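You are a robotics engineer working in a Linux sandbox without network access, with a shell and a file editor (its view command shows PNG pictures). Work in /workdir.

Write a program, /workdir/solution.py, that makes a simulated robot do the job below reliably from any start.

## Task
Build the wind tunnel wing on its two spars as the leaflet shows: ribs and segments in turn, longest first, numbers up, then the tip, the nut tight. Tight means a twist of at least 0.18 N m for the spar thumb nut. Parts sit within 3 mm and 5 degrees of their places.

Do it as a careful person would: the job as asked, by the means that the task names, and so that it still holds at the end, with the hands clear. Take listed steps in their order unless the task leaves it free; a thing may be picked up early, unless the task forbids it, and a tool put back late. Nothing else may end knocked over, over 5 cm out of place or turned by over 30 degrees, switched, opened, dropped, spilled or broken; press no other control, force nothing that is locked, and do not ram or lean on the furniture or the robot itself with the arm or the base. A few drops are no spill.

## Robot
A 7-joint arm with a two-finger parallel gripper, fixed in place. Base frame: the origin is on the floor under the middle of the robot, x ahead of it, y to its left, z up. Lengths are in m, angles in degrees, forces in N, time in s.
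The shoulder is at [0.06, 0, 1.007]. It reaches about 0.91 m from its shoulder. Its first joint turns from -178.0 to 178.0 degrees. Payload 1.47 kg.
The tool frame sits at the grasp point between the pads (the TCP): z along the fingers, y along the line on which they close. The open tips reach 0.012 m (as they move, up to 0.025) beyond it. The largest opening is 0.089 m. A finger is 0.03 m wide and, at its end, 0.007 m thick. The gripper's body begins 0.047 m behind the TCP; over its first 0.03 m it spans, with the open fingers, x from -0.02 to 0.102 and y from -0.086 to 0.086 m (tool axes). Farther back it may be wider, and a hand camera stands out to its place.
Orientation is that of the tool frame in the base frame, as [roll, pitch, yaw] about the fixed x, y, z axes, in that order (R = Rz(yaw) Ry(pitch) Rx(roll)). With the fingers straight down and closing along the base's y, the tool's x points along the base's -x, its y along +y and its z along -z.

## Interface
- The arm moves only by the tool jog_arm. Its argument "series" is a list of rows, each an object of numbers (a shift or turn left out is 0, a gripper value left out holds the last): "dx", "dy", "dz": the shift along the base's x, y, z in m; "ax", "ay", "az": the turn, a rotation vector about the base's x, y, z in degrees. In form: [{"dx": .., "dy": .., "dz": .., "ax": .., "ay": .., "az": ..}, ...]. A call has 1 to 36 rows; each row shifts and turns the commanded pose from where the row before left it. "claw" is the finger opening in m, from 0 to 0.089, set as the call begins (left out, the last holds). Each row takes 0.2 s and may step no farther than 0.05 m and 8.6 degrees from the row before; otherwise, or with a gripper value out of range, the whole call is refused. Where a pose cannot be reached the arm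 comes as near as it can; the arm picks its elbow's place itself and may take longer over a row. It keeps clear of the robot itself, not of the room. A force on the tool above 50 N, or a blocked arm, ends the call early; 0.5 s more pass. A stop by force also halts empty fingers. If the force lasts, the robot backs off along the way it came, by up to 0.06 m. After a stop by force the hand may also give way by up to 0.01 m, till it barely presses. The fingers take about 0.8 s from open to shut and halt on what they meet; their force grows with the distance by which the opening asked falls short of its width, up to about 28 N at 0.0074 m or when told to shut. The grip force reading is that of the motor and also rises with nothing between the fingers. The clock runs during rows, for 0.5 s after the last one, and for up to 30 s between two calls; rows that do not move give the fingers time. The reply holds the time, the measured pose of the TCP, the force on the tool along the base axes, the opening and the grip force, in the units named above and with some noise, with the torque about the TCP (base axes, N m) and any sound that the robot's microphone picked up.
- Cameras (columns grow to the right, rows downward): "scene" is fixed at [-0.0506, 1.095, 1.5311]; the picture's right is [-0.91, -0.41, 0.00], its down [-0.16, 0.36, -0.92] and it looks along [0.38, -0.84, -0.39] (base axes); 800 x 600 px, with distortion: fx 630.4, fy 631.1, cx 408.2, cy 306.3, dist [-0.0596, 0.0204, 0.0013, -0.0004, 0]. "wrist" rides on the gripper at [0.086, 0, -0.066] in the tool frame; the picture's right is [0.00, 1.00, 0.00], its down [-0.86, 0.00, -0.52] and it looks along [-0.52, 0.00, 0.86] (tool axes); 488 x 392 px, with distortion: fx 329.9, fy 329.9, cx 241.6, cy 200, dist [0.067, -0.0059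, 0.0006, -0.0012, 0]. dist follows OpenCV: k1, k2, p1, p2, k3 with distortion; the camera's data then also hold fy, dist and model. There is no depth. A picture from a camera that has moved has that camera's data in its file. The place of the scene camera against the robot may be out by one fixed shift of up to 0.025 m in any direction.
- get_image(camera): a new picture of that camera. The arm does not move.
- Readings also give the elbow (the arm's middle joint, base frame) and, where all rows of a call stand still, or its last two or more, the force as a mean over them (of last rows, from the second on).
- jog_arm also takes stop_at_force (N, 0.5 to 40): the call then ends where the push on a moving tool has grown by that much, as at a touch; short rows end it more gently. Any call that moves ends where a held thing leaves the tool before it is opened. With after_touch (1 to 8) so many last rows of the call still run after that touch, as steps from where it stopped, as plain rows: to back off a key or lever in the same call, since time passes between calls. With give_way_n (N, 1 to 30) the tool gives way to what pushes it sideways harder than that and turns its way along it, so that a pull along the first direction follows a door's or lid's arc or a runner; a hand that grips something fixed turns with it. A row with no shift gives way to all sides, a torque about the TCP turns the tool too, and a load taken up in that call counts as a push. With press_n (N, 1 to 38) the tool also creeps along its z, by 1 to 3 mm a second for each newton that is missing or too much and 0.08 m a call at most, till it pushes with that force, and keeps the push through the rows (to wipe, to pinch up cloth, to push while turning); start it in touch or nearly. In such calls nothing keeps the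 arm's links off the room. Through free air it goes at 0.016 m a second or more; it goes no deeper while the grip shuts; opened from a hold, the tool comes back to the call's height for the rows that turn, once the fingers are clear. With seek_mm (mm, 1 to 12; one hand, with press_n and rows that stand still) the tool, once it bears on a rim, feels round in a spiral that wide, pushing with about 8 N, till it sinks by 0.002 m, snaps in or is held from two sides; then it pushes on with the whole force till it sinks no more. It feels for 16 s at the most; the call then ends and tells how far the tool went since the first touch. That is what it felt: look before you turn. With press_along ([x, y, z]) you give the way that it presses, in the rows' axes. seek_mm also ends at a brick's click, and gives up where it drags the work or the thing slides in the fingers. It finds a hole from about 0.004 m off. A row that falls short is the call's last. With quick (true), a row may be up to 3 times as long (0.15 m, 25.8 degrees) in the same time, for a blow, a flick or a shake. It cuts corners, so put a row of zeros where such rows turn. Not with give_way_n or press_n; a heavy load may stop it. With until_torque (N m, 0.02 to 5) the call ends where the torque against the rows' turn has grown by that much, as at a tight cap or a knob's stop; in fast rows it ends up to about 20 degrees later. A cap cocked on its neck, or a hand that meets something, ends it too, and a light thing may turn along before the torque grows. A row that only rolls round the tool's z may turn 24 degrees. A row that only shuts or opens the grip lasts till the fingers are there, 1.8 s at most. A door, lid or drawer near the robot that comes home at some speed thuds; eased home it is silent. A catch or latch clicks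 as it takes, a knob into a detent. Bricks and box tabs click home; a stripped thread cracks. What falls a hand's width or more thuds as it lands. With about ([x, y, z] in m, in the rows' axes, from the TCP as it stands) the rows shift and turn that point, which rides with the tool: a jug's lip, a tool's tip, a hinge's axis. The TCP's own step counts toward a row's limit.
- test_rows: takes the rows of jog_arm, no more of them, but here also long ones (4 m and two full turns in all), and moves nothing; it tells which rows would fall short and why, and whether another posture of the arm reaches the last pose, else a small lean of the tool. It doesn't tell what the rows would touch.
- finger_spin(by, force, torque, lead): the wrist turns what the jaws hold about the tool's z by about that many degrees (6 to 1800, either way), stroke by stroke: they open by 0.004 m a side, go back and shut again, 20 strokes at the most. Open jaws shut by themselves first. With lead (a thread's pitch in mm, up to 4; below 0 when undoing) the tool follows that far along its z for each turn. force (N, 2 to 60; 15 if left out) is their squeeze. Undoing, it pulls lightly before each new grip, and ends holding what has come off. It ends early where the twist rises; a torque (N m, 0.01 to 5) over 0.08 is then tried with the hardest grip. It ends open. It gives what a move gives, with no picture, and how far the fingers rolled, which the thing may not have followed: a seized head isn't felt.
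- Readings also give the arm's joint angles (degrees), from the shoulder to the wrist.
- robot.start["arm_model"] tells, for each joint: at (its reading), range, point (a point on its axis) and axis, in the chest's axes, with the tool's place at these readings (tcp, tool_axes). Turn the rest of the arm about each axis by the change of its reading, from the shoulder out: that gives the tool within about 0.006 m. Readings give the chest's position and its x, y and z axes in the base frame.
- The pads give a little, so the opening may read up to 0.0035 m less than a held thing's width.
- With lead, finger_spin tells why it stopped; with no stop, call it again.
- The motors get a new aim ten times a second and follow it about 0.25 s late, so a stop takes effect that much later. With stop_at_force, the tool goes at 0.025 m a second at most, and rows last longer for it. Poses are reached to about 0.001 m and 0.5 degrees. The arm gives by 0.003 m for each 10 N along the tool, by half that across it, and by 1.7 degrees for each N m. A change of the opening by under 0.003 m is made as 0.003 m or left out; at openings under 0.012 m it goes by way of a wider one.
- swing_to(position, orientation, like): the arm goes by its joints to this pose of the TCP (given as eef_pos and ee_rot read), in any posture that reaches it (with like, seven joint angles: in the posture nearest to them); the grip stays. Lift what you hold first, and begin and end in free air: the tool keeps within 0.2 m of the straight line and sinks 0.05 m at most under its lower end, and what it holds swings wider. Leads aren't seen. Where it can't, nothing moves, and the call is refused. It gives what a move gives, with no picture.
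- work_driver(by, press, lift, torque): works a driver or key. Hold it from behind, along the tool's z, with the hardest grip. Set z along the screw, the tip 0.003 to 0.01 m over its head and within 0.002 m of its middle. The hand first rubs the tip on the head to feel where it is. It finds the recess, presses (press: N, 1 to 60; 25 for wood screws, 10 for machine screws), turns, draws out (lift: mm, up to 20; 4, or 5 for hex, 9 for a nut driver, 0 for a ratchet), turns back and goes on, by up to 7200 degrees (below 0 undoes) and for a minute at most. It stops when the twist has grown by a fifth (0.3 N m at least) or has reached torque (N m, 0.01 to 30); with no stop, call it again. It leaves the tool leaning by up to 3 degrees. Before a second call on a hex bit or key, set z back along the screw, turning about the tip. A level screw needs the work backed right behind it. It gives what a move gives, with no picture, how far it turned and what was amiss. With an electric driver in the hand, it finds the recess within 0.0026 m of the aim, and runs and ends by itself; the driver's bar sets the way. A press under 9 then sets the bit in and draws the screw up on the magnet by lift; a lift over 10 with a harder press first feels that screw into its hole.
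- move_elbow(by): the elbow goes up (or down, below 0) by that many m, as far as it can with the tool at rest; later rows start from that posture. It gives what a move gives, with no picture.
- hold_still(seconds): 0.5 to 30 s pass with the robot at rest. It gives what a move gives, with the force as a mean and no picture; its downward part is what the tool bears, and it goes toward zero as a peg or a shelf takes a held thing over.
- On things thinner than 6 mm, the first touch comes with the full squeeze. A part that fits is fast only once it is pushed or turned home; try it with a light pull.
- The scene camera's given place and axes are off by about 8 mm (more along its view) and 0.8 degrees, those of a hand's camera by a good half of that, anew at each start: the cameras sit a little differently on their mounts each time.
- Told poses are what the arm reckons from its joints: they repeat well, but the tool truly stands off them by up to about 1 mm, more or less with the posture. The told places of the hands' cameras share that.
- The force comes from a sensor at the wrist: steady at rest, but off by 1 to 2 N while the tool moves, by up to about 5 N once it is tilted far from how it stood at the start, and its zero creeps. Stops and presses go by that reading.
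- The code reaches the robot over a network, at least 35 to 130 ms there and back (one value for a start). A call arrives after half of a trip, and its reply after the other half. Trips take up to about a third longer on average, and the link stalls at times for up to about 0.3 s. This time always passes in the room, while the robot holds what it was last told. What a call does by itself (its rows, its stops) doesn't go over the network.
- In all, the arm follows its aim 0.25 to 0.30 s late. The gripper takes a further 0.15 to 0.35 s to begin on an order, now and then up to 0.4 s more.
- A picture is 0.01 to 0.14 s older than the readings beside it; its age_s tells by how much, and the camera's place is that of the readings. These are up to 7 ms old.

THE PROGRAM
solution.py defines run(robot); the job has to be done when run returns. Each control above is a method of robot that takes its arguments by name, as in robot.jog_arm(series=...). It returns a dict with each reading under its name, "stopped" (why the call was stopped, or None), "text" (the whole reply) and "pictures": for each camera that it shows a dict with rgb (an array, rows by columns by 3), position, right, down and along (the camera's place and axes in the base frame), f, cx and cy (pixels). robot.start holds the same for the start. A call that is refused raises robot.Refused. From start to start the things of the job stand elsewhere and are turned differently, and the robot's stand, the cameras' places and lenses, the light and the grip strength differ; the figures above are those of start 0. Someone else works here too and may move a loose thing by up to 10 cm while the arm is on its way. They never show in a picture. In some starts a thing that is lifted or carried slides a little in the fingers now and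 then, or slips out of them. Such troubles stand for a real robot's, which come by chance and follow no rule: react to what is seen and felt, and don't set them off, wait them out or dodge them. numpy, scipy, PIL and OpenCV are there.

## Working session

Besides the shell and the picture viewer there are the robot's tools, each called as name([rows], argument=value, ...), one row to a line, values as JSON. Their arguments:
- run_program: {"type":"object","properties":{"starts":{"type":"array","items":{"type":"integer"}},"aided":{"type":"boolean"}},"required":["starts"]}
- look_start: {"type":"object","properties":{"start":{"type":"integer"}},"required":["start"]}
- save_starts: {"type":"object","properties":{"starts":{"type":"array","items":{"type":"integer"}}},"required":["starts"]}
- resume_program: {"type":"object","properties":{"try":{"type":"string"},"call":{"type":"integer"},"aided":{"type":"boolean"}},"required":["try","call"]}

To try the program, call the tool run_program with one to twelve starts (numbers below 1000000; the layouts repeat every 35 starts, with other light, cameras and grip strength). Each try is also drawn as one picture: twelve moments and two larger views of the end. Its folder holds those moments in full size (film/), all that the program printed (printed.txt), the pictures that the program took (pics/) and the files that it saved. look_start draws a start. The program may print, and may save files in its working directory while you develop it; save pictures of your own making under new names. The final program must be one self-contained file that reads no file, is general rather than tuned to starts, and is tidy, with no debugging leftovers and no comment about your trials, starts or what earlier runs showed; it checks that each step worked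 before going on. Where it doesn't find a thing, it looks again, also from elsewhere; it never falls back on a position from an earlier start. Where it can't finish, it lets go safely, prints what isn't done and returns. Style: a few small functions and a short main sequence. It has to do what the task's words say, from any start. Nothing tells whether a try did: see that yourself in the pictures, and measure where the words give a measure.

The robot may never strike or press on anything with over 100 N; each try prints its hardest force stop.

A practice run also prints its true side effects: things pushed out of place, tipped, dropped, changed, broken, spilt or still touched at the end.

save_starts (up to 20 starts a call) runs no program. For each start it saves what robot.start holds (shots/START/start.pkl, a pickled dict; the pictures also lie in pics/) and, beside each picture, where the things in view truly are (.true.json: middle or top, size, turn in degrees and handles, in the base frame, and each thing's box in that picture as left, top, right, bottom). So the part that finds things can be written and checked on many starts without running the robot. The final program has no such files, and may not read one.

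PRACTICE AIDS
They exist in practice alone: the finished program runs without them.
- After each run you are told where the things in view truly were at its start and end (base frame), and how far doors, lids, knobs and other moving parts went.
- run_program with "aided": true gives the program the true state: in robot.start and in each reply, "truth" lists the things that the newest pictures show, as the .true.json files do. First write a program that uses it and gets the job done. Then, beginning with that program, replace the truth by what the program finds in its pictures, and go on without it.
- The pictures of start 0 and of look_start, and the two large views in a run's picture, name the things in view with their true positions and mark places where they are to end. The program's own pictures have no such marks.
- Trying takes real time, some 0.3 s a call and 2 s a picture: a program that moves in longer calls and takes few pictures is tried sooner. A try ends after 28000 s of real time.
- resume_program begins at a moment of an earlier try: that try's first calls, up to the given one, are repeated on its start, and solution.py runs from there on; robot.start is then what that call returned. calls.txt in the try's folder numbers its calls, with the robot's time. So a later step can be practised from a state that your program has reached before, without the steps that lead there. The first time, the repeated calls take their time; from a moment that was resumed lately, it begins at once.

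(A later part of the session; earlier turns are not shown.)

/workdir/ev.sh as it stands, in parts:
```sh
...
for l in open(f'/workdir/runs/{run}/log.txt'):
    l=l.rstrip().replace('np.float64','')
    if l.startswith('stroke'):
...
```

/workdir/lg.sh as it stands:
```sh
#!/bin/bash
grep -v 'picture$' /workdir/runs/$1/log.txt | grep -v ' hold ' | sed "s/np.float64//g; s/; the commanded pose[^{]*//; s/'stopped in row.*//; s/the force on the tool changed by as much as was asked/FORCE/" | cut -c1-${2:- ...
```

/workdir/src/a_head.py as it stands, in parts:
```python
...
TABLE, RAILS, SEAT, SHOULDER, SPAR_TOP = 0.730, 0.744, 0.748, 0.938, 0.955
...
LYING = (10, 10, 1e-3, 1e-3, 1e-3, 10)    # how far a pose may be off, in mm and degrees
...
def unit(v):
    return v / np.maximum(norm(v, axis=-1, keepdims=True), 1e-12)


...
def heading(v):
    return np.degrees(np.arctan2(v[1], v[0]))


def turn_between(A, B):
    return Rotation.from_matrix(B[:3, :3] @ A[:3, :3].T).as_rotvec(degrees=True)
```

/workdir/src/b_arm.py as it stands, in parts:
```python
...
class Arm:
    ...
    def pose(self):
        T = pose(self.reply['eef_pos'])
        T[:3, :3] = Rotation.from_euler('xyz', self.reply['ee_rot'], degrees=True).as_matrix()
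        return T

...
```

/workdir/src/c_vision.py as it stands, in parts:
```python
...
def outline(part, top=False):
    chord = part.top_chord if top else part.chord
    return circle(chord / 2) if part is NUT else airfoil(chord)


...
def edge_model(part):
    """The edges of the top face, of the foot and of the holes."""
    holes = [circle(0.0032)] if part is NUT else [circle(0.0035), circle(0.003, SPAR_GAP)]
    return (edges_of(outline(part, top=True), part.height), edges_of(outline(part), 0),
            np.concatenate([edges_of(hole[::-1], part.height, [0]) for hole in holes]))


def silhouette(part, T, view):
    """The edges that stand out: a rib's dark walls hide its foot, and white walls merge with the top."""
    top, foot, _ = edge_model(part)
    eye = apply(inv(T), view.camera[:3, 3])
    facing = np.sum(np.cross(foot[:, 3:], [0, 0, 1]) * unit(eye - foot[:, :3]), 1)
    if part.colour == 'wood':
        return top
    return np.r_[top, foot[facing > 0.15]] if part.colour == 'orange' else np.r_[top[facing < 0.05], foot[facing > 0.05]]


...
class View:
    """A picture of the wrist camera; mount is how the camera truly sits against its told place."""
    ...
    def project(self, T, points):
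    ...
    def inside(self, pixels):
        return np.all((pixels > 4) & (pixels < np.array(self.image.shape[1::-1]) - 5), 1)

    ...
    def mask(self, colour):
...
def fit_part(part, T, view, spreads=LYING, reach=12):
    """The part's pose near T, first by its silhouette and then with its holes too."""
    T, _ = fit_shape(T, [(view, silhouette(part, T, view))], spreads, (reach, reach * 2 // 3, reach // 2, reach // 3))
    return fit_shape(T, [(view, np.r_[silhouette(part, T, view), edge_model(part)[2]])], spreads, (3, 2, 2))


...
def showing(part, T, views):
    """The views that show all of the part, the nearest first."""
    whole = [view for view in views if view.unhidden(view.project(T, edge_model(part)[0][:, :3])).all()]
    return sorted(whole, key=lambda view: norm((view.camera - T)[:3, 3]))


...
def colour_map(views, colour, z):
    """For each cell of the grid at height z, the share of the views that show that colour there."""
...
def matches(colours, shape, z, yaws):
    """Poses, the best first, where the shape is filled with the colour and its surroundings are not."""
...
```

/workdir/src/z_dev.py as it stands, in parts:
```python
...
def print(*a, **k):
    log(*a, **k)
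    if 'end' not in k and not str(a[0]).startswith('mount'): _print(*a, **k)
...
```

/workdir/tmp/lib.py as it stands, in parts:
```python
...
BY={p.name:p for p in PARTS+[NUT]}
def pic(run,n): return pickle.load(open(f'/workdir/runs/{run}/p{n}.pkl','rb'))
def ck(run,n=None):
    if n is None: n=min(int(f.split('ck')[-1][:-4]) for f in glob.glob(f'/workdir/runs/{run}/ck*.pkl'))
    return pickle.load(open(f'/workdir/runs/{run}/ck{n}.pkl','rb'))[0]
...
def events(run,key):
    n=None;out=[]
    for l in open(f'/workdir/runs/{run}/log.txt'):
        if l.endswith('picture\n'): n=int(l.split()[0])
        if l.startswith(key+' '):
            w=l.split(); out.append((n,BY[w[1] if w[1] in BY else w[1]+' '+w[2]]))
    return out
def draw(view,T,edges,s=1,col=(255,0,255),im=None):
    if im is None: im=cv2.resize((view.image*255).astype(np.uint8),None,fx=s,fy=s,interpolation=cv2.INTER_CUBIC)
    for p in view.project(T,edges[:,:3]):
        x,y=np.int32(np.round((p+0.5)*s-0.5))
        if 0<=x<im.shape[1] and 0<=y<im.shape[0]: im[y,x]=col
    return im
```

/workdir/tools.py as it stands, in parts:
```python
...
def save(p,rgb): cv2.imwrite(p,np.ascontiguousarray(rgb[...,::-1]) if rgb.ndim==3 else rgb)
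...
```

```bash
cd /workdir && ./ev.sh 023_start16 | tail -22 | cut -c1-400; echo; ./ev.sh 023_start29 | tail -12 | cut -c1-400; echo; ./ev.sh 023_start31 | tail -8 | cut -c1-900
```

```text
|mount [1.38 -0.93 -5.27 -0.16 -0.12 0.39] 0.94|mount [0.05 0 0 0 -0.01 -0] 0.94 <survey>|mount [0.11 -0.11 -0.08 -0.03 -0.01 -0.02] 0.81|spars [0.7508 -0.0373 0.938] -90.28 0.81|ck51
rib 160 -154|s0.97|s0.88|held [-0.1 -0.3 1.1] [0 0.1 0.5] 0.86|B939.5|r903 882 0.25|seated -5.2 0.58 0.71 0.0|ck79
seg 160 155|s0.87|s0.86|held [-0.5 -0.1 1.1] [0.3 0.3 -0.1] 0.92|r891 880 0.25|seated -6.6 0.54 0.74 0.0|ck106
rib 151 -144|s0.95|s0.85|held [0.2 -0.2 0.7] [0.4 0.1 0] 0.85 !128: thud|r903 887 0.23|seated 1.2 0.68 0.74 0.0|ck132
seg 151 140|s0.9|s0.83|held [-0.6 -0.2 0.8] [0.1 0.2 0.3] 0.94 !155: thud|r891 881 0.23|seated -9.8 0.5 0.74 0.0|ck159
rib 142 9|s0.93|s0.86|held [0.7 0.2 1.1] [0.1 0.1 0.1] 0.82|B939.3|r903 897 0.25|seated 2.2 0.61 0.87 0.0|ck187
seg 142 -20|s0.91|s0.82|held [-0.6 -0.2 1] [0 0.2 -0.2] 0.92 !209: thud|r891 883 0.28|seated -0.7 0.63 0.74 0.0|ck213
rib 133 -159|s0.96|s0.92|held [0.6 -0.2 0.6] [-0.1 0.1 0.1] 0.88|r898 876 0.25|seated -8.8 0.46 0.71 0.0|ck239
seg 133 [0 24 0] -9|s0.88|s0.48|segment 133: it is no longer where it was <survey>
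seg 133 [0 24 0] -9|s0.9|s0.48|segment 133: it is no longer where it was <survey>
seg 133 [0 24 0] -9|s0.89|s0.51|segment 133: it is no longer where it was <survey>
seg 133 [0 24 0] -9|s0.89|s0.5|segment 133: it is no longer where it was <survey>
seg 133 [0 24 0] -9|s0.88|s0.48|segment 133: it is no longer where it was|Stopped: segment 133 could not be put on Not done: segment 133, rib 124, segment 124, rib 115, segment 115, rib 106, segment 106, tip, nut.

rib 133 -143|s0.93|s0.94|held [-1.1 0.3 0.6] [-0.3 -0.1 0] 0.84|B953.9|r899 877 0.22|seated 20.9 0.38 0.66 0.0|ck249
seg 133 130|s0.91|s0.94|held [-1 0.3 0.9] [0.4 0.2 0.4] 0.89|B939.0|r891 868 0.32|seated 2.1 0.44 0.76 0.0|ck278
rib 124 14|s0.93|s0.92|held [-0.8 -0.3 0.6] [0.1 0.2 0.3] 0.74|B953.9|B938.6|B938.6|B938.6|r899 883 0.14|seated 0.5 0.59 0.89 0.0|ck312
seg 124 155|s0.74|s0.86|held [1 -0.1 1] [0.4 -0.3 -0.5] 0.67|r890 882 0.3|seated 1.7 0.44 0.87 0.0|ck338
rib 115 -150|s0.92|s0.92|held [-0.5 0.2 0.5] [-0.3 0 0.1] 0.83|B938.8|r899 888 0.45|seated 0.1 0.56 0.68 0.03|ck366
seg 115 151|s0.9|s0.93|held [-0.2 0.3 0.8] [0.2 0.1 0.1] 0.87|r891 884 0.68|seated 0.3 0.68 0.92 0.0|ck393
rib 106 -133|s0.93|s0.93|held [-0.1 0.3 -0.1] [-0.1 -0.1 -0.1] 0.83|r915 905 0.77|seated -0.1 0.76 0.74 0.03|ck419
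seg 106 43|s0.92|s0.92|held [1.4 0.3 -0.8] [-0.1 0 0.4] 0.88|r911 908 0.77|seated -0.9 0.76 1.0 0.0|ck445 <survey>
tip [11 24 -3] -81|s0.39|tip: it is no longer where it was <survey>
tip [11 24 -3] -81|s0.29|tip: it is no longer where it was <survey>|tip: no grip reaches it <survey>
tip [11 18 -2] -81|s0.3|tip: it is no longer where it was <survey>
tip [11 24 -3] -81|s0.28|tip: it is no longer where it was|Stopped: tip could not be put on Not done: tip, nut.

seg 124 137|s0.92|s0.85|held [-0.6 0.3 1] [0.1 0.5 0.1] 0.92|r891 886 0.29|seated 0.6 0.66 0.74 0.0|ck326
rib 115 -3|s0.94|s0.92|held [-0.5 -0.3 0.7] [-0.5 0.3 0.3] 0.82|B939.3|r899 879 0.67|seated 0.5 0.66 0.87 0.0|ck354
seg 115 41|s0.95|s0.79 !367:7: held thing left tool; commanded pose is n|segment 115: it did not get to the spars <survey>
seg 115 12|s0.97|s0.88|held [-0.3 0.3 0.3] [0 0.1 0.2] 0.91|r891 885 0.72|seated 0.5 0.72 0.82 0.0|ck429
rib 106 19|s0.95|s0.91|held [-0.3 -0.3 0.4] [-0.6 8.4 0] 0.85|B939.5|r914 903 0.57|seated 0.4 0.66 0.87 0.29|ck457
seg 106 [5 24 -1] -69|s0.91|s0.84|held [0.1 -0.3 0.9] [0.2 0.4 0.7] 0.87|r911 911 0.83|seated 2.8 0.54 1.0 0.0|ck483
tip 78|s0.8|s0.88|high road|held [0.3 0.2 0.8] [-0.3 0 -0.3] 0.9|r932 929 0.84|seated -1.1 0.84 1.0 0.0|ck509
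nut 0|s0.85|s0.84|held [-1.1 0 -0.2] [0.2 -0.7 0.1] 0.76|thread at 947.5|ck528 0.03/4.0 0.02/3.3 0.03/3.5 0.03/4.1 0.02/2.7 0.04/2.8 0.03/2.6 0.02/3.3 0.0/2.9 0.02/3.6 0.01/2.6 0.02/3.2 0.02/3.6 0.03/3.0 0.04/3.7 0.01/2.5 0.03/3.3 0.02/3.1 0.0/3.0 0.03/3.6 0.03/3.9 0.05/3.0 0.03/3.6 0.01/2.7 0.01/2.9 0.01/4.0 0.02/4.0 !724:20: torque grew by amount asked; commanded p 0.01/1.5 0.19/0.5 0.18/1.3 0.23/1.7 0.18/0.8 0.16/1.6 0.19/0.7 0.12/0.7 0.16/1.3 !787:20: torque grew by amount asked; commanded p 0.16/1.4 0.17/1.1 0.12/1.5 0.08/1.5 0.21/1.1 0.21/2.3 0.13/1.2 0.24/1.4 0.14/1.6 0.05/1.3 0.17/0.8 0.14/0.8 0.2/0.9 0.22/1.4 0.18/1.8 0.18/1.0 0.18/1.5 0.16/2.4 0.23/1.1 0.13/0.9 0.12/0.7 0.14/1.3 0.13/1.3 0.16/1.5 !949:4: held thing left tool; commanded pose is n|Stopped: the way up is blocked Not done: nut.
```

```bash
cd /workdir && awk '$1>=712 && $1<=760 || /^stroke/' runs/023_start31/log.txt | sed -n '20,75p' | sed "s/np.float64//g; s/; the commanded pose[^{]*//" | cut -c1-230; cat tmp/tools.py | head -60; ls runs/023_start31 | head -30
```

```text
stroke 19 0.03 3.6   669 jog_ 3 t 1240.6 [0.7024, -0.1357, 0.968] F [-0.1, -0.2, 0.4] T [0.01, -0.01, 0.01] op 37.1 0.1 q [-4, 41, -15, 60, 10, 80, 46]  
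stroke 20 0.03 3.9   676 jog_ 3 t 1255.5 [0.7022, -0.1353, 0.9679] F [0.0, -0.1, 0.4] T [0.0, 0.02, 0.0] op 37.1 0.0 q [-4, 41, -14, 59, 10, 81, 46]  
stroke 21 0.05 3.0   683 jog_ 3 t 1270.5 [0.7018, -0.135, 0.9681] F [0.0, -0.4, 0.5] T [0.03, 0.02, 0.01] op 37.1 0.0 q [-4, 41, -14, 60, 9, 80, 46]  
stroke 22 0.03 3.6   690 jog_ 3 t 1285.8 [0.7025, -0.1354, 0.9677] F [-0.2, 0.0, 0.5] T [-0.02, 0.0, 0.01] op 37.1 0.1 q [-4, 41, -13, 60, 9, 80, 46]  
stroke 23 0.01 2.7   697 jog_ 3 t 1300.6 [0.7022, -0.1351, 0.9677] F [-0.2, -0.2, 0.4] T [0.01, -0.02, 0.01] op 37.1 0.1 q [-4, 41, -13, 59, 9, 81, 46]  
stroke 24 0.01 2.9   704 jog_ 3 t 1315.5 [0.7019, -0.1355, 0.9679] F [0.0, 0.0, 0.2] T [-0.03, 0.0, 0.0] op 37.1 0.1 q [-3, 41, -16, 60, 11, 80, 46]  
stroke 25 0.01 4.0   711 jog_ 3 t 1330.4 [0.7019, -0.135, 0.9679] F [-0.1, 0.1, 0.4] T [-0.05, -0.01, 0.0] op 37.1 0.0 q [-3, 41, -15, 60, 10, 80, 46]  
  712 hold 0 t 1331.5 [0.7019, -0.135, 0.9679] F [-0.1, 0.1, 0.5] T [-0.05, -0.01, 0.0] op 37.1 0.0 q [-3, 41, -15, 60, 10, 80, 46]  
  713 jog_ 14 t 1334.9 [0.7021, -0.1348, 0.9681] F [-0.2, 0.0, 0.3] T [-0.02, -0.02, 0.0] op 37.1 0.0 q [-13, 40, 2, 60, -1, 80, -49]  
  714 hold 0 t 1336.0 [0.7019, -0.1355, 0.968] F [0.1, 0.0, 0.2] T [-0.03, 0.02, 0.0] op 37.1 0.1 q [-13, 40, 2, 60, -1, 80, -49]  
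  715 jog_ 3 t 1337.9 [0.7014, -0.1348, 0.9681] F [-2.2, 1.4, 0.6] T [0.0, 0.06, -0.01] op 26.3 28.1 q [-13, 40, 2, 60, -1, 80, -49]  
  716 hold 0 t 1339.0 [0.7014, -0.1348, 0.9681] F [-2.5, 1.5, 0.6] T [0.0, 0.03, -0.02] op 26.3 27.9 q [-13, 40, 2, 60, -1, 80, -49]  
  717 jog_ 21 t 1343.8 [0.7015, -0.1361, 0.9678] F [-3.7, -0.9, 1.2] T [0.04, -0.02, 0.02] op 24.8 27.9 q [-4, 41, -14, 60, 10, 81, 46]  
stroke 26 0.02 4.0   718 jog_ 3 t 1345.4 [0.7022, -0.1355, 0.9677] F [0.1, -0.3, 0.5] T [0.03, 0.01, -0.01] op 37.1 0.0 q [-4, 41, -14, 59, 10, 81, 46]  
  719 hold 0 t 1346.5 [0.7022, -0.1355, 0.9677] F [-0.1, -0.2, 0.5] T [0.0, -0.01, -0.01] op 37.1 0.0 q [-4, 41, -14, 59, 10, 81, 46]  
  720 jog_ 14 t 1350.0 [0.7023, -0.1357, 0.9679] F [0.0, -0.2, 0.4] T [0.0, 0.0, 0.0] op 37.1 0.1 q [-13, 40, 2, 60, -2, 80, -49]  
  721 hold 0 t 1351.1 [0.7023, -0.1354, 0.9679] F [0.0, -0.1, 0.4] T [0.0, 0.0, 0.0] op 37.1 0.2 q [-13, 40, 2, 60, -2, 80, -49]  
  722 jog_ 3 t 1353.0 [0.7019, -0.1342, 0.9681] F [-3.3, 1.7, 1.1] T [-0.02, 0.05, -0.02] op 26.3 27.9 q [-13, 40, 2, 60, -2, 80, -49]  
  723 hold 0 t 1354.0 [0.7019, -0.1342, 0.9681] F [-2.5, 1.3, 0.7] T [0.01, -0.02, -0.03] op 26.3 28.2 q [-13, 40, 2, 60, -2, 80, -49]  
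  724 jog_ 21 t 1358.5 [0.7014, -0.1354, 0.9682] F [-1.4, 0.1, 0.5] T [0.06, -0.1, 0.01] op 25.2 28.2 q [-5, 40, -11, 60, 7, 80, 30] stopped in row 20: the torque grew by the amount asked{'stopped in row 20': 'the torque grew by t
stroke 27 0.01 1.5   725 jog_ 3 t 1360.2 [0.702, -0.1364, 0.9682] F [-0.2, -0.2, 0.3] T [0.01, -0.03, -0.02] op 37.1 0.0 q [-6, 41, -11, 60, 7, 80, 30]  
  726 hold 0 t 1361.3 [0.702, -0.1363, 0.9682] F [-0.2, -0.2, 0.4] T [0.01, -0.03, -0.01] op 37.1 0.1 q [-6, 41, -11, 60, 7, 80, 30]  
  727 jog_ 12 t 1364.3 [0.702, -0.1352, 0.969] F [-0.1, -0.3, 0.3] T [0.01, -0.02, -0.02] op 37.1 0.0 q [-14, 40, 3, 60, -2, 80, -49]  
  728 hold 0 t 1365.4 [0.7019, -0.1352, 0.9687] F [0.0, -0.2, 0.5] T [0.01, 0.0, -0.01] op 37.1 0.1 q [-14, 40, 3, 60, -2, 80, -49]  
  729 jog_ 3 t 1367.2 [0.7015, -0.1346, 0.969] F [-3.2, 1.8, 0.8] T [-0.06, -0.01, 0.12] op 25.9 27.7 q [-14, 40, 3, 60, -2, 80, -50]  
  730 hold 0 t 1368.3 [0.7015, -0.1346, 0.9689] F [-3.3, 1.0, 1.1] T [0.17, 0.06, 0.2] op 25.9 28.0 q [-14, 40, 3, 60, -2, 80, -50]  
  731 jog_ 21 t 1374.4 [0.7016, -0.1361, 0.968] F [-0.5, 0.0, 0.2] T [0.02, -0.1, 0.18] op 26.6 28.3 q [-4, 41, -14, 60, 9, 80, 46]  
stroke 28 0.19 0.5   732 jog_ 3 t 1376.0 [0.7016, -0.1361, 0.968] F [-0.3, -0.1, 0.3] T [-0.01, -0.05, 0.0] op 36.7 0.1 q [-4, 40, -14, 60, 9, 80, 46]  
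  733 hold 0 t 1377.1 [0.7016, -0.1361, 0.968] F [-0.4, -0.2, 0.2] T [0.0, -0.06, 0.0] op 36.7 0.2 q [-4, 40, -14, 60, 9, 80, 46]  
  734 jog_ 14 t 1380.7 [0.702, -0.136, 0.9681] F [0.2, -0.4, -0.1] T [0.02, 0.0, -0.02] op 36.7 0.1 q [-14, 40, 3, 60, -2, 80, -49]  
  735 hold 0 t 1381.7 [0.7019, -0.1361, 0.968] F [0.0, -0.2, 0.4] T [-0.01, -0.02, -0.01] op 36.7 0.1 q [-14, 40, 3, 60, -2, 80, -49]  
  736 jog_ 3 t 1383.6 [0.7013, -0.1348, 0.9681] F [-3.6, 1.7, 1.2] T [0.1, 0.07, 0.17] op 25.9 28.4 q [-14, 40, 3, 60, -2, 80, -50]  
  737 hold 0 t 1384.7 [0.7013, -0.1348, 0.9681] F [-3.3, 1.4, 1.1] T [0.11, 0.06, 0.18] op 25.9 27.8 q [-14, 40, 3, 60, -2, 80, -50]  
  738 jog_ 21 t 1391.2 [0.7016, -0.1359, 0.9679] F [1.3, -0.3, 0.2] T [-0.06, -0.01, 0.17] op 26.6 28.2 q [-4, 41, -13, 60, 9, 80, 46]  
stroke 29 0.18 1.3   739 jog_ 3 t 1393.6 [0.7021, -0.1361, 0.9679] F [0.0, -0.3, 0.3] T [0.01, -0.01, -0.02] op 36.7 0.0 q [-4, 41, -13, 60, 9, 80, 46]  
  740 hold 0 t 1394.7 [0.702, -0.1361, 0.9679] F [0.0, -0.4, 0.3] T [0.03, 0.0, -0.01] op 36.7 0.2 q [-4, 41, -13, 60, 9, 80, 46]  
  741 jog_ 14 t 1398.2 [0.7022, -0.1354, 0.9677] F [-0.1, -0.3, 0.4] T [0.02, -0.02, -0.02] op 36.7 0.1 q [-14, 41, 3, 59, -2, 80, -49]  
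  742 hold 0 t 1399.2 [0.7022, -0.1355, 0.9679] F [-0.2, -0.5, 0.4] T [0.04, -0.03, -0.02] op 36.7 0.0 q [-14, 41, 3, 59, -2, 81, -49]  
  743 jog_ 3 t 1400.9 [0.7017, -0.1345, 0.9679] F [-2.6, 0.8, 1.2] T [0.14, 0.08, 0.15] op 25.9 28.0 q [-14, 40, 3, 59, -2, 81, -49]  
  744 hold 0 t 1402.0 [0.7017, -0.1346, 0.9678] F [-2.6, 1.6, 0.2] T [0.01, 0.06, 0.18] op 25.9 28.4 q [-14, 40, 4, 59, -2, 81, -49]  
  745 jog_ 21 t 1407.6 [0.7019, -0.1362, 0.9677] F [-1.1, -0.9, 1.0] T [0.06, -0.03, 0.21] op 26.6 28.1 q [-4, 40, -13, 60, 8, 80, 46]  
stroke 30 0.23 1.7   746 jog_ 3 t 1409.2 [0.702, -0.1361, 0.9679] F [0.0, -0.2, 0.5] T [0.0, -0.01, 0.0] op 36.7 0.1 q [-4, 41, -13, 60, 8, 80, 46]  
  747 hold 0 t 1410.3 [0.702, -0.1361, 0.968] F [-0.1, -0.2, 0.5] T [-0.01, -0.02, -0.01] op 36.7 0.1 q [-4, 41, -13, 60, 8, 80, 46]  
  748 jog_ 14 t 1413.8 [0.7021, -0.1356, 0.9684] F [0.2, -0.4, 0.6] T [0.02, 0.03, -0.01] op 36.7 0.1 q [-14, 41, 4, 59, -2, 81, -49]  
  749 hold 0 t 1414.9 [0.7019, -0.1356, 0.9683] F [0.0, -0.4, 0.4] T [0.02, -0.01, -0.01] op 36.7 0.1 q [-14, 41, 4, 59, -2, 81, -49]  
  750 jog_ 3 t 1416.7 [0.7014, -0.1349, 0.9682] F [-2.7, 1.6, 0.4] T [-0.06, -0.04, 0.12] op 25.9 27.8 q [-14, 41, 4, 59, -2, 81, -49]  
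  751 hold 0 t 1417.8 [0.7015, -0.1349, 0.9681] F [-3.4, 1.6, 1.0] T [0.16, 0.05, 0.22] op 25.9 27.6 q [-14, 41, 4, 59, -2, 81, -49]  
  752 jog_ 21 t 1423.8 [0.7014, -0.1359, 0.9676] F [0.4, -0.5, 0.4] T [-0.03, 0.04, 0.17] op 26.6 27.4 q [-5, 40, -13, 60, 8, 80, 46]  
stroke 31 0.18 0.8   753 jog_ 3 t 1425.5 [0.7017, -0.1358, 0.9678] F [0.1, -0.2, 0.3] T [0.02, 0.03, -0.02] op 36.7 0.1 q [-5, 41, -13, 60, 8, 80, 46]  
  754 hold 0 t 1426.6 [0.7017, -0.1358, 0.9679] F [0.0, -0.3, 0.3] T [0.02, 0.02, -0.02] op 36.7 0.0 q [-5, 41, -13, 60, 8, 80, 46]  
  755 jog_ 14 t 1430.0 [0.7016, -0.1362, 0.9681] F [0.0, -0.4, 0.2] T [0.03, 0.01, -0.01] op 36.7 0.0 q [-14, 40, 4, 60, -2, 80, -49]  
  756 hold 0 t 1431.1 [0.7016, -0.136, 0.968] F [0.1, -0.3, 0.4] T [0.02, 0.02, -0.02] op 36.7 0.0 q [-14, 40, 4, 60, -2, 80, -49]  
  757 jog_ 3 t 1432.8 [0.7013, -0.1349, 0.9681] F [-2.1, 1.4, 0.4] T [-0.08, 0.0, 0.15] op 25.9 28.0 q [-14, 40, 4, 60, -2, 80, -49]  
  758 hold 0 t 1433.8 [0.7013, -0.1349, 0.9681] F [-2.9, 1.2, 1.0] T [-0.01, -0.02, 0.21] op 25.9 27.8 q [-14, 40, 4, 60, -2, 80, -49]  
  759 jog_ 21 t 1439.9 [0.7014, -0.1357, 0.9681] F [-1.1, -0.8, 0.9] T [0.07, 0.03, 0.14] op 26.6 27.4 q [-5, 40, -12, 60, 8, 80, 46]  
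stroke 32 0.16 1.6   760 jog_ 3 t 1441.6 [0.7014, -0.1357, 0.9681] F [0.2, -0.4, 0.4] T [0.04, 0.04, -0.02] op 36.7 0.1 q [-5, 40, -13, 60, 8, 80, 46]  
calls.txt
ck104.pkl
ck132.pkl
ck159.pkl
ck187.pkl
ck214.pkl
ck242.pkl
ck271.pkl
ck299.pkl
ck326.pkl
ck354.pkl
ck429.pkl
ck457.pkl
ck483.pkl
ck509.pkl
ck51.pkl
ck528.pkl
ck77.pkl
film
film.png
log.txt
p104.pkl
p109.pkl
p112.pkl
p119.pkl
p12.pkl
p132.pkl
p137.pkl
p140.pkl
p148.pklcat: tmp/tools.py: No such file or directory
```

```bash
cd /workdir && ls runs/023_start31 | grep -v '^p[0-9]' | grep -v '^ck'; cat runs/023_start31/printed.txt | tail -5; ls tmp; sed -n 1,60p tools.py
```

```text
calls.txt
film
film.png
log.txt
pics
printed.txt
solution.py
segment 115: it did not get to the spars
nut: it does not get tight
Stopped: the way up is blocked. Not done: nut.
V.pkl
col.py
ct.py
exp.py
gap.py
geo.py
ih.py
lay.py
lib.py
m.png
m1.png
m2.png
plan.py
sh.py
spar.py
spar2.py
stands.pkl
stands.py
t1.py
t2.py
v1.py
v2.py
import pickle, json, numpy as np, cv2
def load(i): return pickle.load(open(f'/workdir/shots/{i}/start.pkl','rb'))
def truth(i):
    d={}
    for c in ('scene','wrist'):
        for t in json.load(open(f'/workdir/shots/{i}/pics/000_{c}.true.json'))['things']:
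            d[t['name']]=t
    return d
def save(p,rgb): cv2.imwrite(p,np.ascontiguousarray(rgb[...,::-1]) if rgb.ndim==3 else rgb)
def montage(ims,cols):
    h=max(i.shape[0] for i in ims); w=max(i.shape[1] for i in ims)
    rows=(len(ims)+cols-1)//cols
    out=np.zeros((rows*h,cols*w,3),np.uint8)
    for k,i in enumerate(ims):
        if i.ndim==2: i=np.dstack([i]*3)
        out[k//cols*h:k//cols*h+i.shape[0],k%cols*w:k%cols*w+i.shape[1]]=i
    return out
def cam_of(run,n):
    p=json.load(open(f'/workdir/runs/{run}/pics/{n}.json'))
    p={k:(np.array(v) if isinstance(v,list) else v) for k,v in p.items()}
    p['rgb']=cv2.imread(f'/workdir/runs/{run}/pics/{n}.png')[...,::-1].copy()
    return p
def KD(p): return np.array([[p['f'],0,p['cx']],[0,p['fy'],p['cy']],[0,0,1.]]),np.array(p['dist'],float)
def RC(p): return np.array([p['right'],p['down'],p['along']]).T
def ray(p,uv):
    K,D=KD(p); n=cv2.undistortPoints(np.array(uv,float).reshape(-1,1,2),K,D).reshape(-1,2)
    d=np.c_[n,np.ones(len(n))]@RC(p).T
    return d/np.linalg.norm(d,axis=1)[:,None]
def onz(p,uv,z):
    d=ray(p,uv); return p['position']+d*((z-p['position'][2])/d[:,2])[:,None]
def proj(p,X):
    K,D=KD(p); Xc=(np.array(X,float).reshape(-1,3)-p['position'])@RC(p)
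    return cv2.projectPoints(Xc,np.zeros(3),np.zeros(3),K,D)[0].reshape(-1,2)
def tri(ps,uvs):
    A=np.zeros((3,3));b=np.zeros(3)
    for p,uv in zip(ps,uvs):
        d=ray(p,uv)[0];M=np.eye(3)-np.outer(d,d);A+=M;b+=M@p['position']
    X=np.linalg.solve(A,b)
    return X,[np.round(proj(p,X)[0]-uv,1) for p,uv in zip(ps,uvs)]
def ortho(p,c,z,yaw,w,h,res):
    u,v=np.meshgrid((np.arange(w)-w/2+.5)*res,-(np.arange(h)-h/2+.5)*res)
    cs,sn=np.cos(np.radians(yaw)),np.sin(np.radians(yaw))
    X=np.stack([c[0]+cs*u-sn*v,c[1]+sn*u+cs*v,0*u+z],-1)
    m=proj(p,X).reshape(h,w,2).astype(np.float32)
    return cv2.remap(p['rgb'],m[...,0],m[...,1],cv2.INTER_CUBIC)
import glob
def snaps(run): return [pickle.load(open(f,'rb')) for f in sorted(glob.glob(f'/workdir/runs/{run}/snap*.pkl'))]
np.set_printoptions(precision=4,suppress=True,linewidth=200)
```

```bash
cd /workdir && cat > tmp/v1.py <<'E'
from lib import *
ims=[]
for run,name,idx in (('023_start16','segment 133',(0,1)),('023_start29','tip',(0,3))):
    c=ck(run)
    ev=[(n,p) for n,p in events(run,'seen') if p.name==name]
    for i in idx:
        n,p=ev[i]
        P,r=pic(run,n)
        ims.append(P['rgb'])
        print(run,n,r['eef_pos'],r['ee_rot'],r['opening'])
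save('tmp/o.png',np.vstack([np.hstack(ims[:2]),np.hstack(ims[2:])])) if False else cv2.imwrite('/workdir/tmp/o.png',np.vstack([np.hstack(ims[:2]),np.hstack(ims[2:])])[...,::-1])
E
cd tmp && python3 v1.py; grep -h 'seen segment 133' ../runs/023_start16/log.txt | head -3; grep -h 'seen tip' ../runs/023_start29/log.txt; grep -n 'tip 0\.' ../runs/023_start29/log.txt | cut -c1-300
```

```text
023_start16 244 [0.66, -0.5177, 0.8404] [-179.8, -24.0, -32.3] 0.0385
023_start16 247 [0.6589, -0.5168, 0.7901] [-179.8, -24.0, -32.3] 0.0385
023_start29 482 [0.6253, -0.1059, 0.8575] [166.8, -23.2, 70.5] 0.0312
023_start29 633 [0.6249, -0.1058, 0.8578] [166.9, -23.3, 70.5] 0.0312
seen segment 133 [ 0.6724 -0.5255  0.73  ] 147.92 0.88 [0.25]
seen segment 133 [ 0.674  -0.5267  0.73  ] 147.55 0.48 [0.46]
seen segment 133 [ 0.6724 -0.5253  0.73  ] 147.96 0.9 [0.3]
seen tip [ 0.642  -0.0947  0.744 ] -116.26 0.39 []
seen tip [ 0.6415 -0.0979  0.744 ] -118.55 0.29 []
seen tip [ 0.6422 -0.0979  0.744 ] -118.14 0.3 []
seen tip [ 0.6415 -0.0957  0.744 ] -116.55 0.28 []
650:tip 0.61 []; nut 0.59 []; GRIP tip [11. 24. -3.] -81
692:nut 0.7 []; tip 0.61 []; GRIP tip [11. 24. -3.] -81
734:tip 0.76 []; nut 0.74 []; tip: no grip reaches it
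769:nut 0.72 []; tip 0.61 []; GRIP tip [11. 18. -2.] -81
811:nut 0.72 []; tip 0.63 []; GRIP tip [11. 24. -3.] -81
```

View /workdir/tmp/o.png

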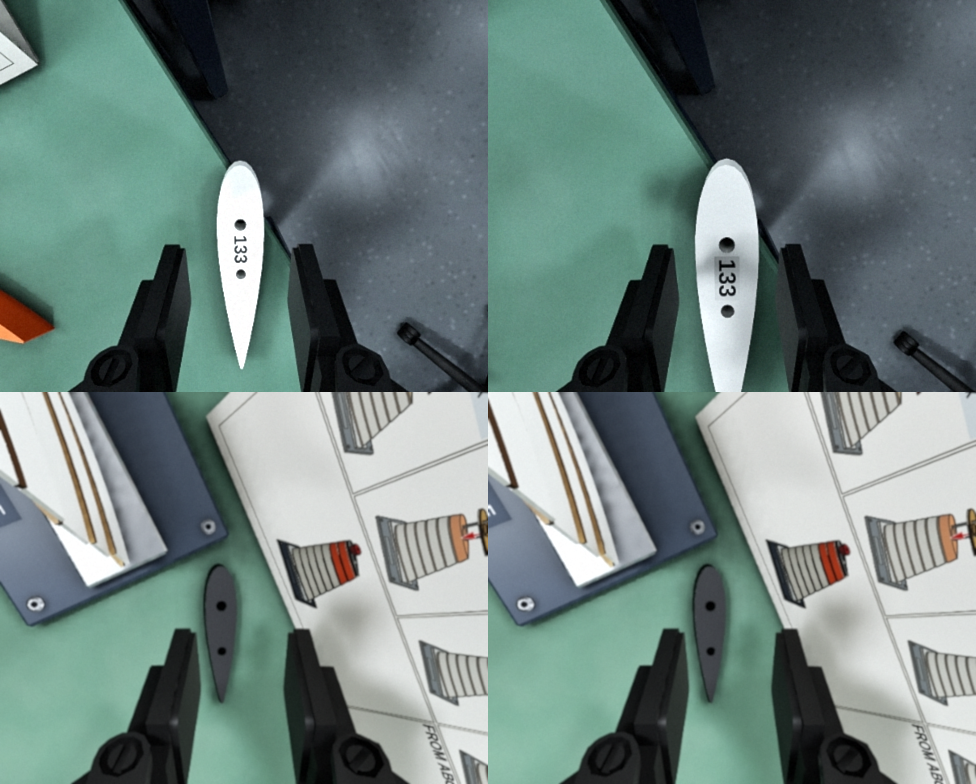

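```bash
cd /workdir/tmp && cat > v1.py <<'E'
from lib import *
run='023_start16'; c=ck(run)
p=BY['segment 133']
T=pose((0.6724,-0.5255,0.73),147.92)
ims=[]
for n in (244,247):
    v=View(pic(run,n)[0],c['mount'])
    im=draw(v,T,np.r_[silhouette(p,T,v),edge_model(p)[2]],2)
    T2,s=fit_part(p,T,v); print(T2[:3,3],heading(T2[:,0]),s)
    im=draw(v,T2,np.r_[silhouette(p,T2,v),edge_model(p)[2]],2,(255,0,0),im)
    for r in (6,9): 
        T3,s=fit_part(p,T,v,LYING,r); print(r,T3[:3,3],heading(T3[:,0]),s)
    T3,s=fit_part(p,T,v,(10,10,10,5,5,10),9); print('free',T3[:3,3],turn_between(T,T3),s)
    ims.append(im[280:784,300:700])
save('o.png',np.hstack(ims))
E
python3 v1.py
```

```text
[ 0.6724 -0.5255  0.73  ] 147.9198935037685 0.883457958569852
6 [ 0.6724 -0.5255  0.73  ] 147.91601356414841 0.8842627207939528
9 [ 0.6724 -0.5255  0.73  ] 147.92010900866322 0.8834476454784331
free [ 0.6758 -0.5259  0.7372] [ 3.7422 -3.0209 -0.069 ] 0.7085323007028123
[ 0.674  -0.5267  0.73  ] 147.54988409641538 0.4845538362795546
6 [ 0.674  -0.5267  0.73  ] 147.54147159025695 0.47860195148478196
9 [ 0.674  -0.5267  0.73  ] 147.53786166919704 0.47796650380103517
free [ 0.6743 -0.5255  0.732 ] [ 4.5041  0.5708 -0.1431] 0.6577573497366545
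```

View /workdir/tmp/o.png

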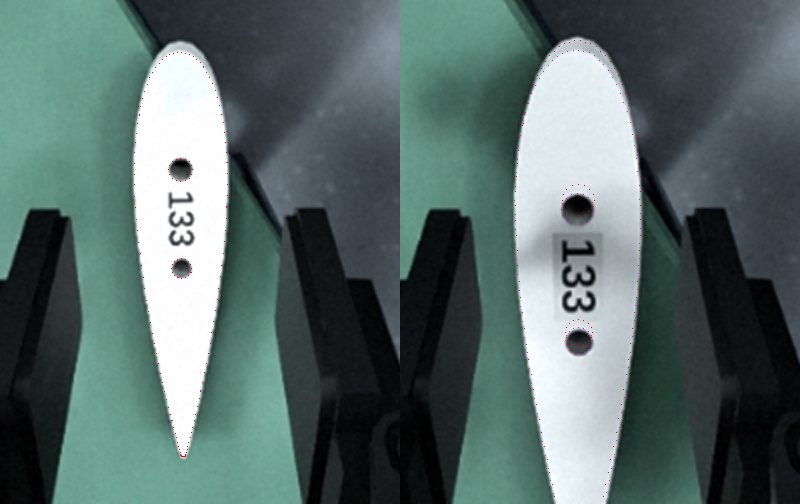

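```bash
cd /workdir && python3 - <<'E'
import re
p='src/c_vision.py'; s=open(p).read()
s=s.replace("facing = np.sum(np.cross(foot[:, 3:], [0, 0, 1]) * unit(eye - foot[:, :3]), 1)","facing = np.sum(unit(np.cross(foot[:, 3:], (top - foot)[:, :3])) * unit(eye - foot[:, :3]), 1)")
open(p,'w').write(s)
E
cd tmp && python3 v1.py && cat > v2.py <<'E'
from lib import *
run='023_start29'; c=ck(run)
p=BY['tip']
ns=sorted(int(f.split('/p')[-1][:-4]) for f in glob.glob(f'/workdir/runs/{run}/p[0-9]*.pkl'))
print(ns[:20]); 
views=[View(pic(run,n)[0],c['mount']) for n in ns[:10]]
print('tip' in c['places'], c['places'].keys())
ims=[]
for z in (TABLE,RAILS):
    cols=colour_map(views,'black',z+0.006)
    for T in islice(matches(cols,outline(p),z,range(0,360,5)),4):
        sv=showing(p,T,views)
        seen=[fit_part(p,T,v) for v in sv[:3]]
        print(z,T[:2,3],heading(T[:,0]).round(),len(sv),[(f[0][:2,3].round(4).tolist(),round(f[1],2)) for f in seen])
T=pose((0.642,-0.0947,0.73),-116)
for v in views:
    px=v.project(T,[[0.02,0,0]])[0]
    if v.inside(px[None])[0]:
        x,y=np.int32(px); im=np.pad((v.image*255).astype(np.uint8),((60,60),(60,60),(0,0)))[y:y+120,x:x+120]
        m=np.pad(v.mask('black')*255,60)[y:y+120,x:x+120].astype(np.uint8)
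        ims.append(cv2.resize(np.vstack([im,np.dstack([m]*3)]),None,fx=1.6,fy=1.6))
save('o.png',np.hstack(ims))
E
python3 v2.py
```

```text
[ 0.6724 -0.5255  0.73  ] 147.920731719553 0.8963169380228156
6 [ 0.6724 -0.5255  0.73  ] 147.92009967863805 0.8962259685170442
9 [ 0.6724 -0.5255  0.73  ] 147.9206978290295 0.8963042050504163
free [ 0.6726 -0.5257  0.7311] [-0.0007 -0.0011  0.0076] 0.9212908020074749
[ 0.6722 -0.5255  0.73  ] 147.92243827137864 0.8226819589813386
6 [ 0.6722 -0.5255  0.73  ] 147.92235059377995 0.8228171543523465
9 [ 0.6722 -0.5255  0.73  ] 147.92242793726012 0.822739112542786
free [ 0.6724 -0.5256  0.7312] [ 0.0124 -0.1828  0.0063] 0.9033471482331771
[3, 6, 9, 12, 15, 18, 21, 24, 27, 30, 34, 37, 40, 45, 48, 51, 56, 59, 66, 79]
False dict_keys(['segment 142', 'rib 115', 'rib 142', 'rib 106', 'segment 115', 'rib 133', 'rib 160', 'segment 133', 'rib 124', 'segment 124', 'rib 151', 'segment 106', 'segment 151', 'segment 160', 'nut'])
0.73 [ 0.641 -0.098] -115.0 4 [([0.6415, -0.0987], np.float64(0.77)), ([0.6413, -0.0982], np.float64(0.8)), ([0.6461, -0.09], np.float64(0.38))]
0.73 [0.563 0.697] 180.0 0 []
0.73 [0.53  0.697] 5.0 0 []
0.73 [ 0.626 -0.128] 65.0 4 [([0.6318, -0.1195], np.float64(0.28)), ([0.6309, -0.1257], np.float64(0.41)), ([0.6324, -0.1204], np.float64(0.27))]
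0.744 [ 0.635 -0.098] -115.0 4 [([0.6364, -0.1006], np.float64(0.66)), ([0.637, -0.0938], np.float64(0.69)), ([0.6403, -0.0913], np.float64(0.38))]
0.744 [ 0.62  -0.128] 65.0 4 [([0.627, -0.1208], np.float64(0.24)), ([0.6269, -0.1214], np.float64(0.39)), ([0.6269, -0.1204], np.float64(0.38))]
0.744 [0.467 0.367] 90.0 3 [([0.4639, 0.3618], np.float64(0.27)), ([0.4703, 0.3597], np.float64(0.39)), ([0.4714, 0.3586], np.float64(0.35))]
0.744 [0.527 0.682] 0.0 0 []
```

View /workdir/tmp/o.png

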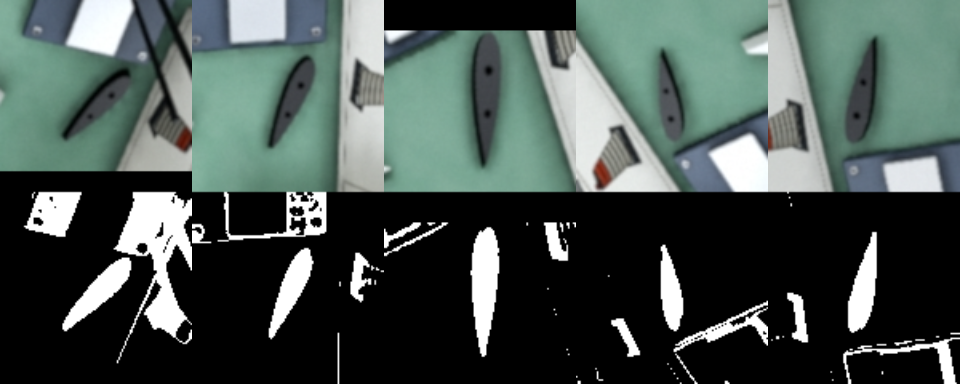

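```bash
cd /workdir && ./ev.sh 023_start0 | cut -c1-260 | head -30; grep -n 'GRIP segment 151' runs/023_start0/log.txt | cut -c1-20
```

```text
|mount [5.46 4.85 -2.46 0.3 0.38 -0.13] 0.91|mount [0.24 -0.04 0 0 -0.03 -0.01] 0.91 <survey>|mount [-0.16 -0.16 -0.13 0.01 0.04 -0] 0.75|spars [0.7505 0.0651 0.938] -89.95 0.75|ck51
rib 160 -149|s0.95|s0.89|held [-0.1 0.1 0.7] [-0.4 -0.1 0] 0.83|r903 871 0.23|seated 3.6 0.56 0.68 0.0|ck77
seg 160 -128|s0.87|s0.83|held [-1 0.1 0.7] [0.1 0.2 0.1] 0.89 !99: thud|r892 875 0.16|seated 3.5 0.6 0.74 0.0|ck103
rib 151 -140|s0.95|s0.91|held [-3.7 0 0.4] [-0.4 0.4 0.1] 0.86|B939.2|r903 882 0.23|seated 5.2 0.48 0.68 0.0|ck131
seg 151 [-6 12 1] 6|s0.89|s0.83|held [0 0 0.3] [-0.7 0 -0.4] 0.86|B940.0|B939.9|B939.9|B939.9|segment 151: it does not go onto the spars <survey>
seg 151 [-6 12 1] 6|s0.89|s0.82|held [0.1 0 1.2] [-1 0.4 -0.7] 0.85|B941.1|B940.2|B940.2|B940.2|segment 151: it does not go onto the spars <survey>
seg 151 [-6 12 1] 7|s0.91|s0.84|held [0.1 0 1.1] [-1 0.1 -0.5] 0.85|B939.8|B939.8|B938.2|B937.5|segment 151: it does not go onto the spars !288:8: held thing left tool; commanded pose is n <survey>
seg 151 [-3 12 0] -4|s0.88|s0.8|held [-0.5 -0.7 -3.2] [-3.1 0.5 0.4] 0.88 !344: thud|r887 869 0.24|seated -0.9 0.67 0.74 0.0|ck348
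rib 142 15|s0.95|s0.89|held [0.7 -0.2 0.7] [-0.1 0.1 0.4] 0.75|B953.9|B939.4|B939.3|B939.4|B939.4|rib 142: it does not go onto the spars <survey>
rib 142 15|s0.93|s0.87|held [0.3 -0.2 0.6] [-0.3 0.2 0.2] 0.75|r903 899 0.24|seated 0.3 0.6 0.84 0.0|ck440
seg 142 -10|s0.85|s0.83|held [1 -0.2 -1.1] [0 -0.6 0.1] 0.82|r891 883 0.26|seated 0.5 0.72 0.79 0.0|ck466
rib 133 -154|s0.94|s0.85|held [0.3 0.1 0.2] [-0.8 0 -0.3] 0.83|r899 877 0.26|seated 1.3 0.51 0.71 0.0|ck492
seg 133 147|s0.92|s0.85|held [-0.7 0.1 -0.3] [0.2 0.3 0.1] 0.89|r891 872 0.28|seated 2.0 0.62 0.74 0.0|ck519
rib 124 9|s0.93|s0.84|held [0.2 -0.2 0.4] [0.3 0.2 0.6] 0.7|r899 890 0.23|seated 0.4 0.72 0.82 0.0|ck545
seg 124 157|s0.91|s0.89|held [0 0.1 1.3] [0.1 0.4 0.1] 0.91|r891 885 0.27|seated -0.8 0.43 0.74 0.0|ck572
rib 115 -159|s0.94|s0.92|held [0 0.1 0.7] [-0.1 -0.1 0.4] 0.85|r899 884 0.56|seated 2.1 0.56 0.74 0.0|ck598
seg 115 57|s0.95|s0.85|held [0.3 0 0.3] [0.2 -0.1 0.3] 0.88|r891 882 0.65|seated -0.9 0.66 0.87 0.0|ck624
rib 106 -144|s0.95|s0.92|held [-0.2 0.1 -0] [-0.3 -0.3 -0.1] 0.86|B939.2|r915 906 0.71|seated 0.0 0.73 0.74 0.42|ck652
seg 106 [6 -18 1] -120|s0.94|s0.89|held [-1 0.7 0.5] [2.7 -0.1 -0.3] 0.91|r911 909 0.8|seated -0.4 0.8 1.0 0.0|ck678
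tip -50|s0.66|s0.72|held [-0.4 0 -0.3] [0 0.1 -0] 0.82|B954.0|B938.5|B938.5|B938.5|B938.5|tip: it does not go onto the spars <survey>
tip -50|s0.66|s0.72|held [-0.3 0 0.1] [-0.2 0.2 0.2] 0.82|B954.0|B938.7|B938.5|B938.6|r932 929 0.78|seated -1.5 0.78 1.0 0.0|ck777
nut [-2 -9 -0] 0|s0.7|s0.74|held [-1 0.3 -1.5] [-0.4 -1.2 -0.3] 0.85|thread at 953.4|ck796 !797: thud 0.0/0.9 0.01/0.9 0.01/1.2 0.01/0.9 -0.01/1.1 0.01/0.9 -0.01/1.3 0.02/1.3 0.01/1.4 0.02/1.3 0.01/1.2 0.01/3.0 -0.01/3.4 0.02/3.7 0.0/4.0 !908:1: held thing lef
169:GRIP segment 151
249:segment 151 0.95
326:segment 151 0.95
405:rib 115 0.94 [np
```

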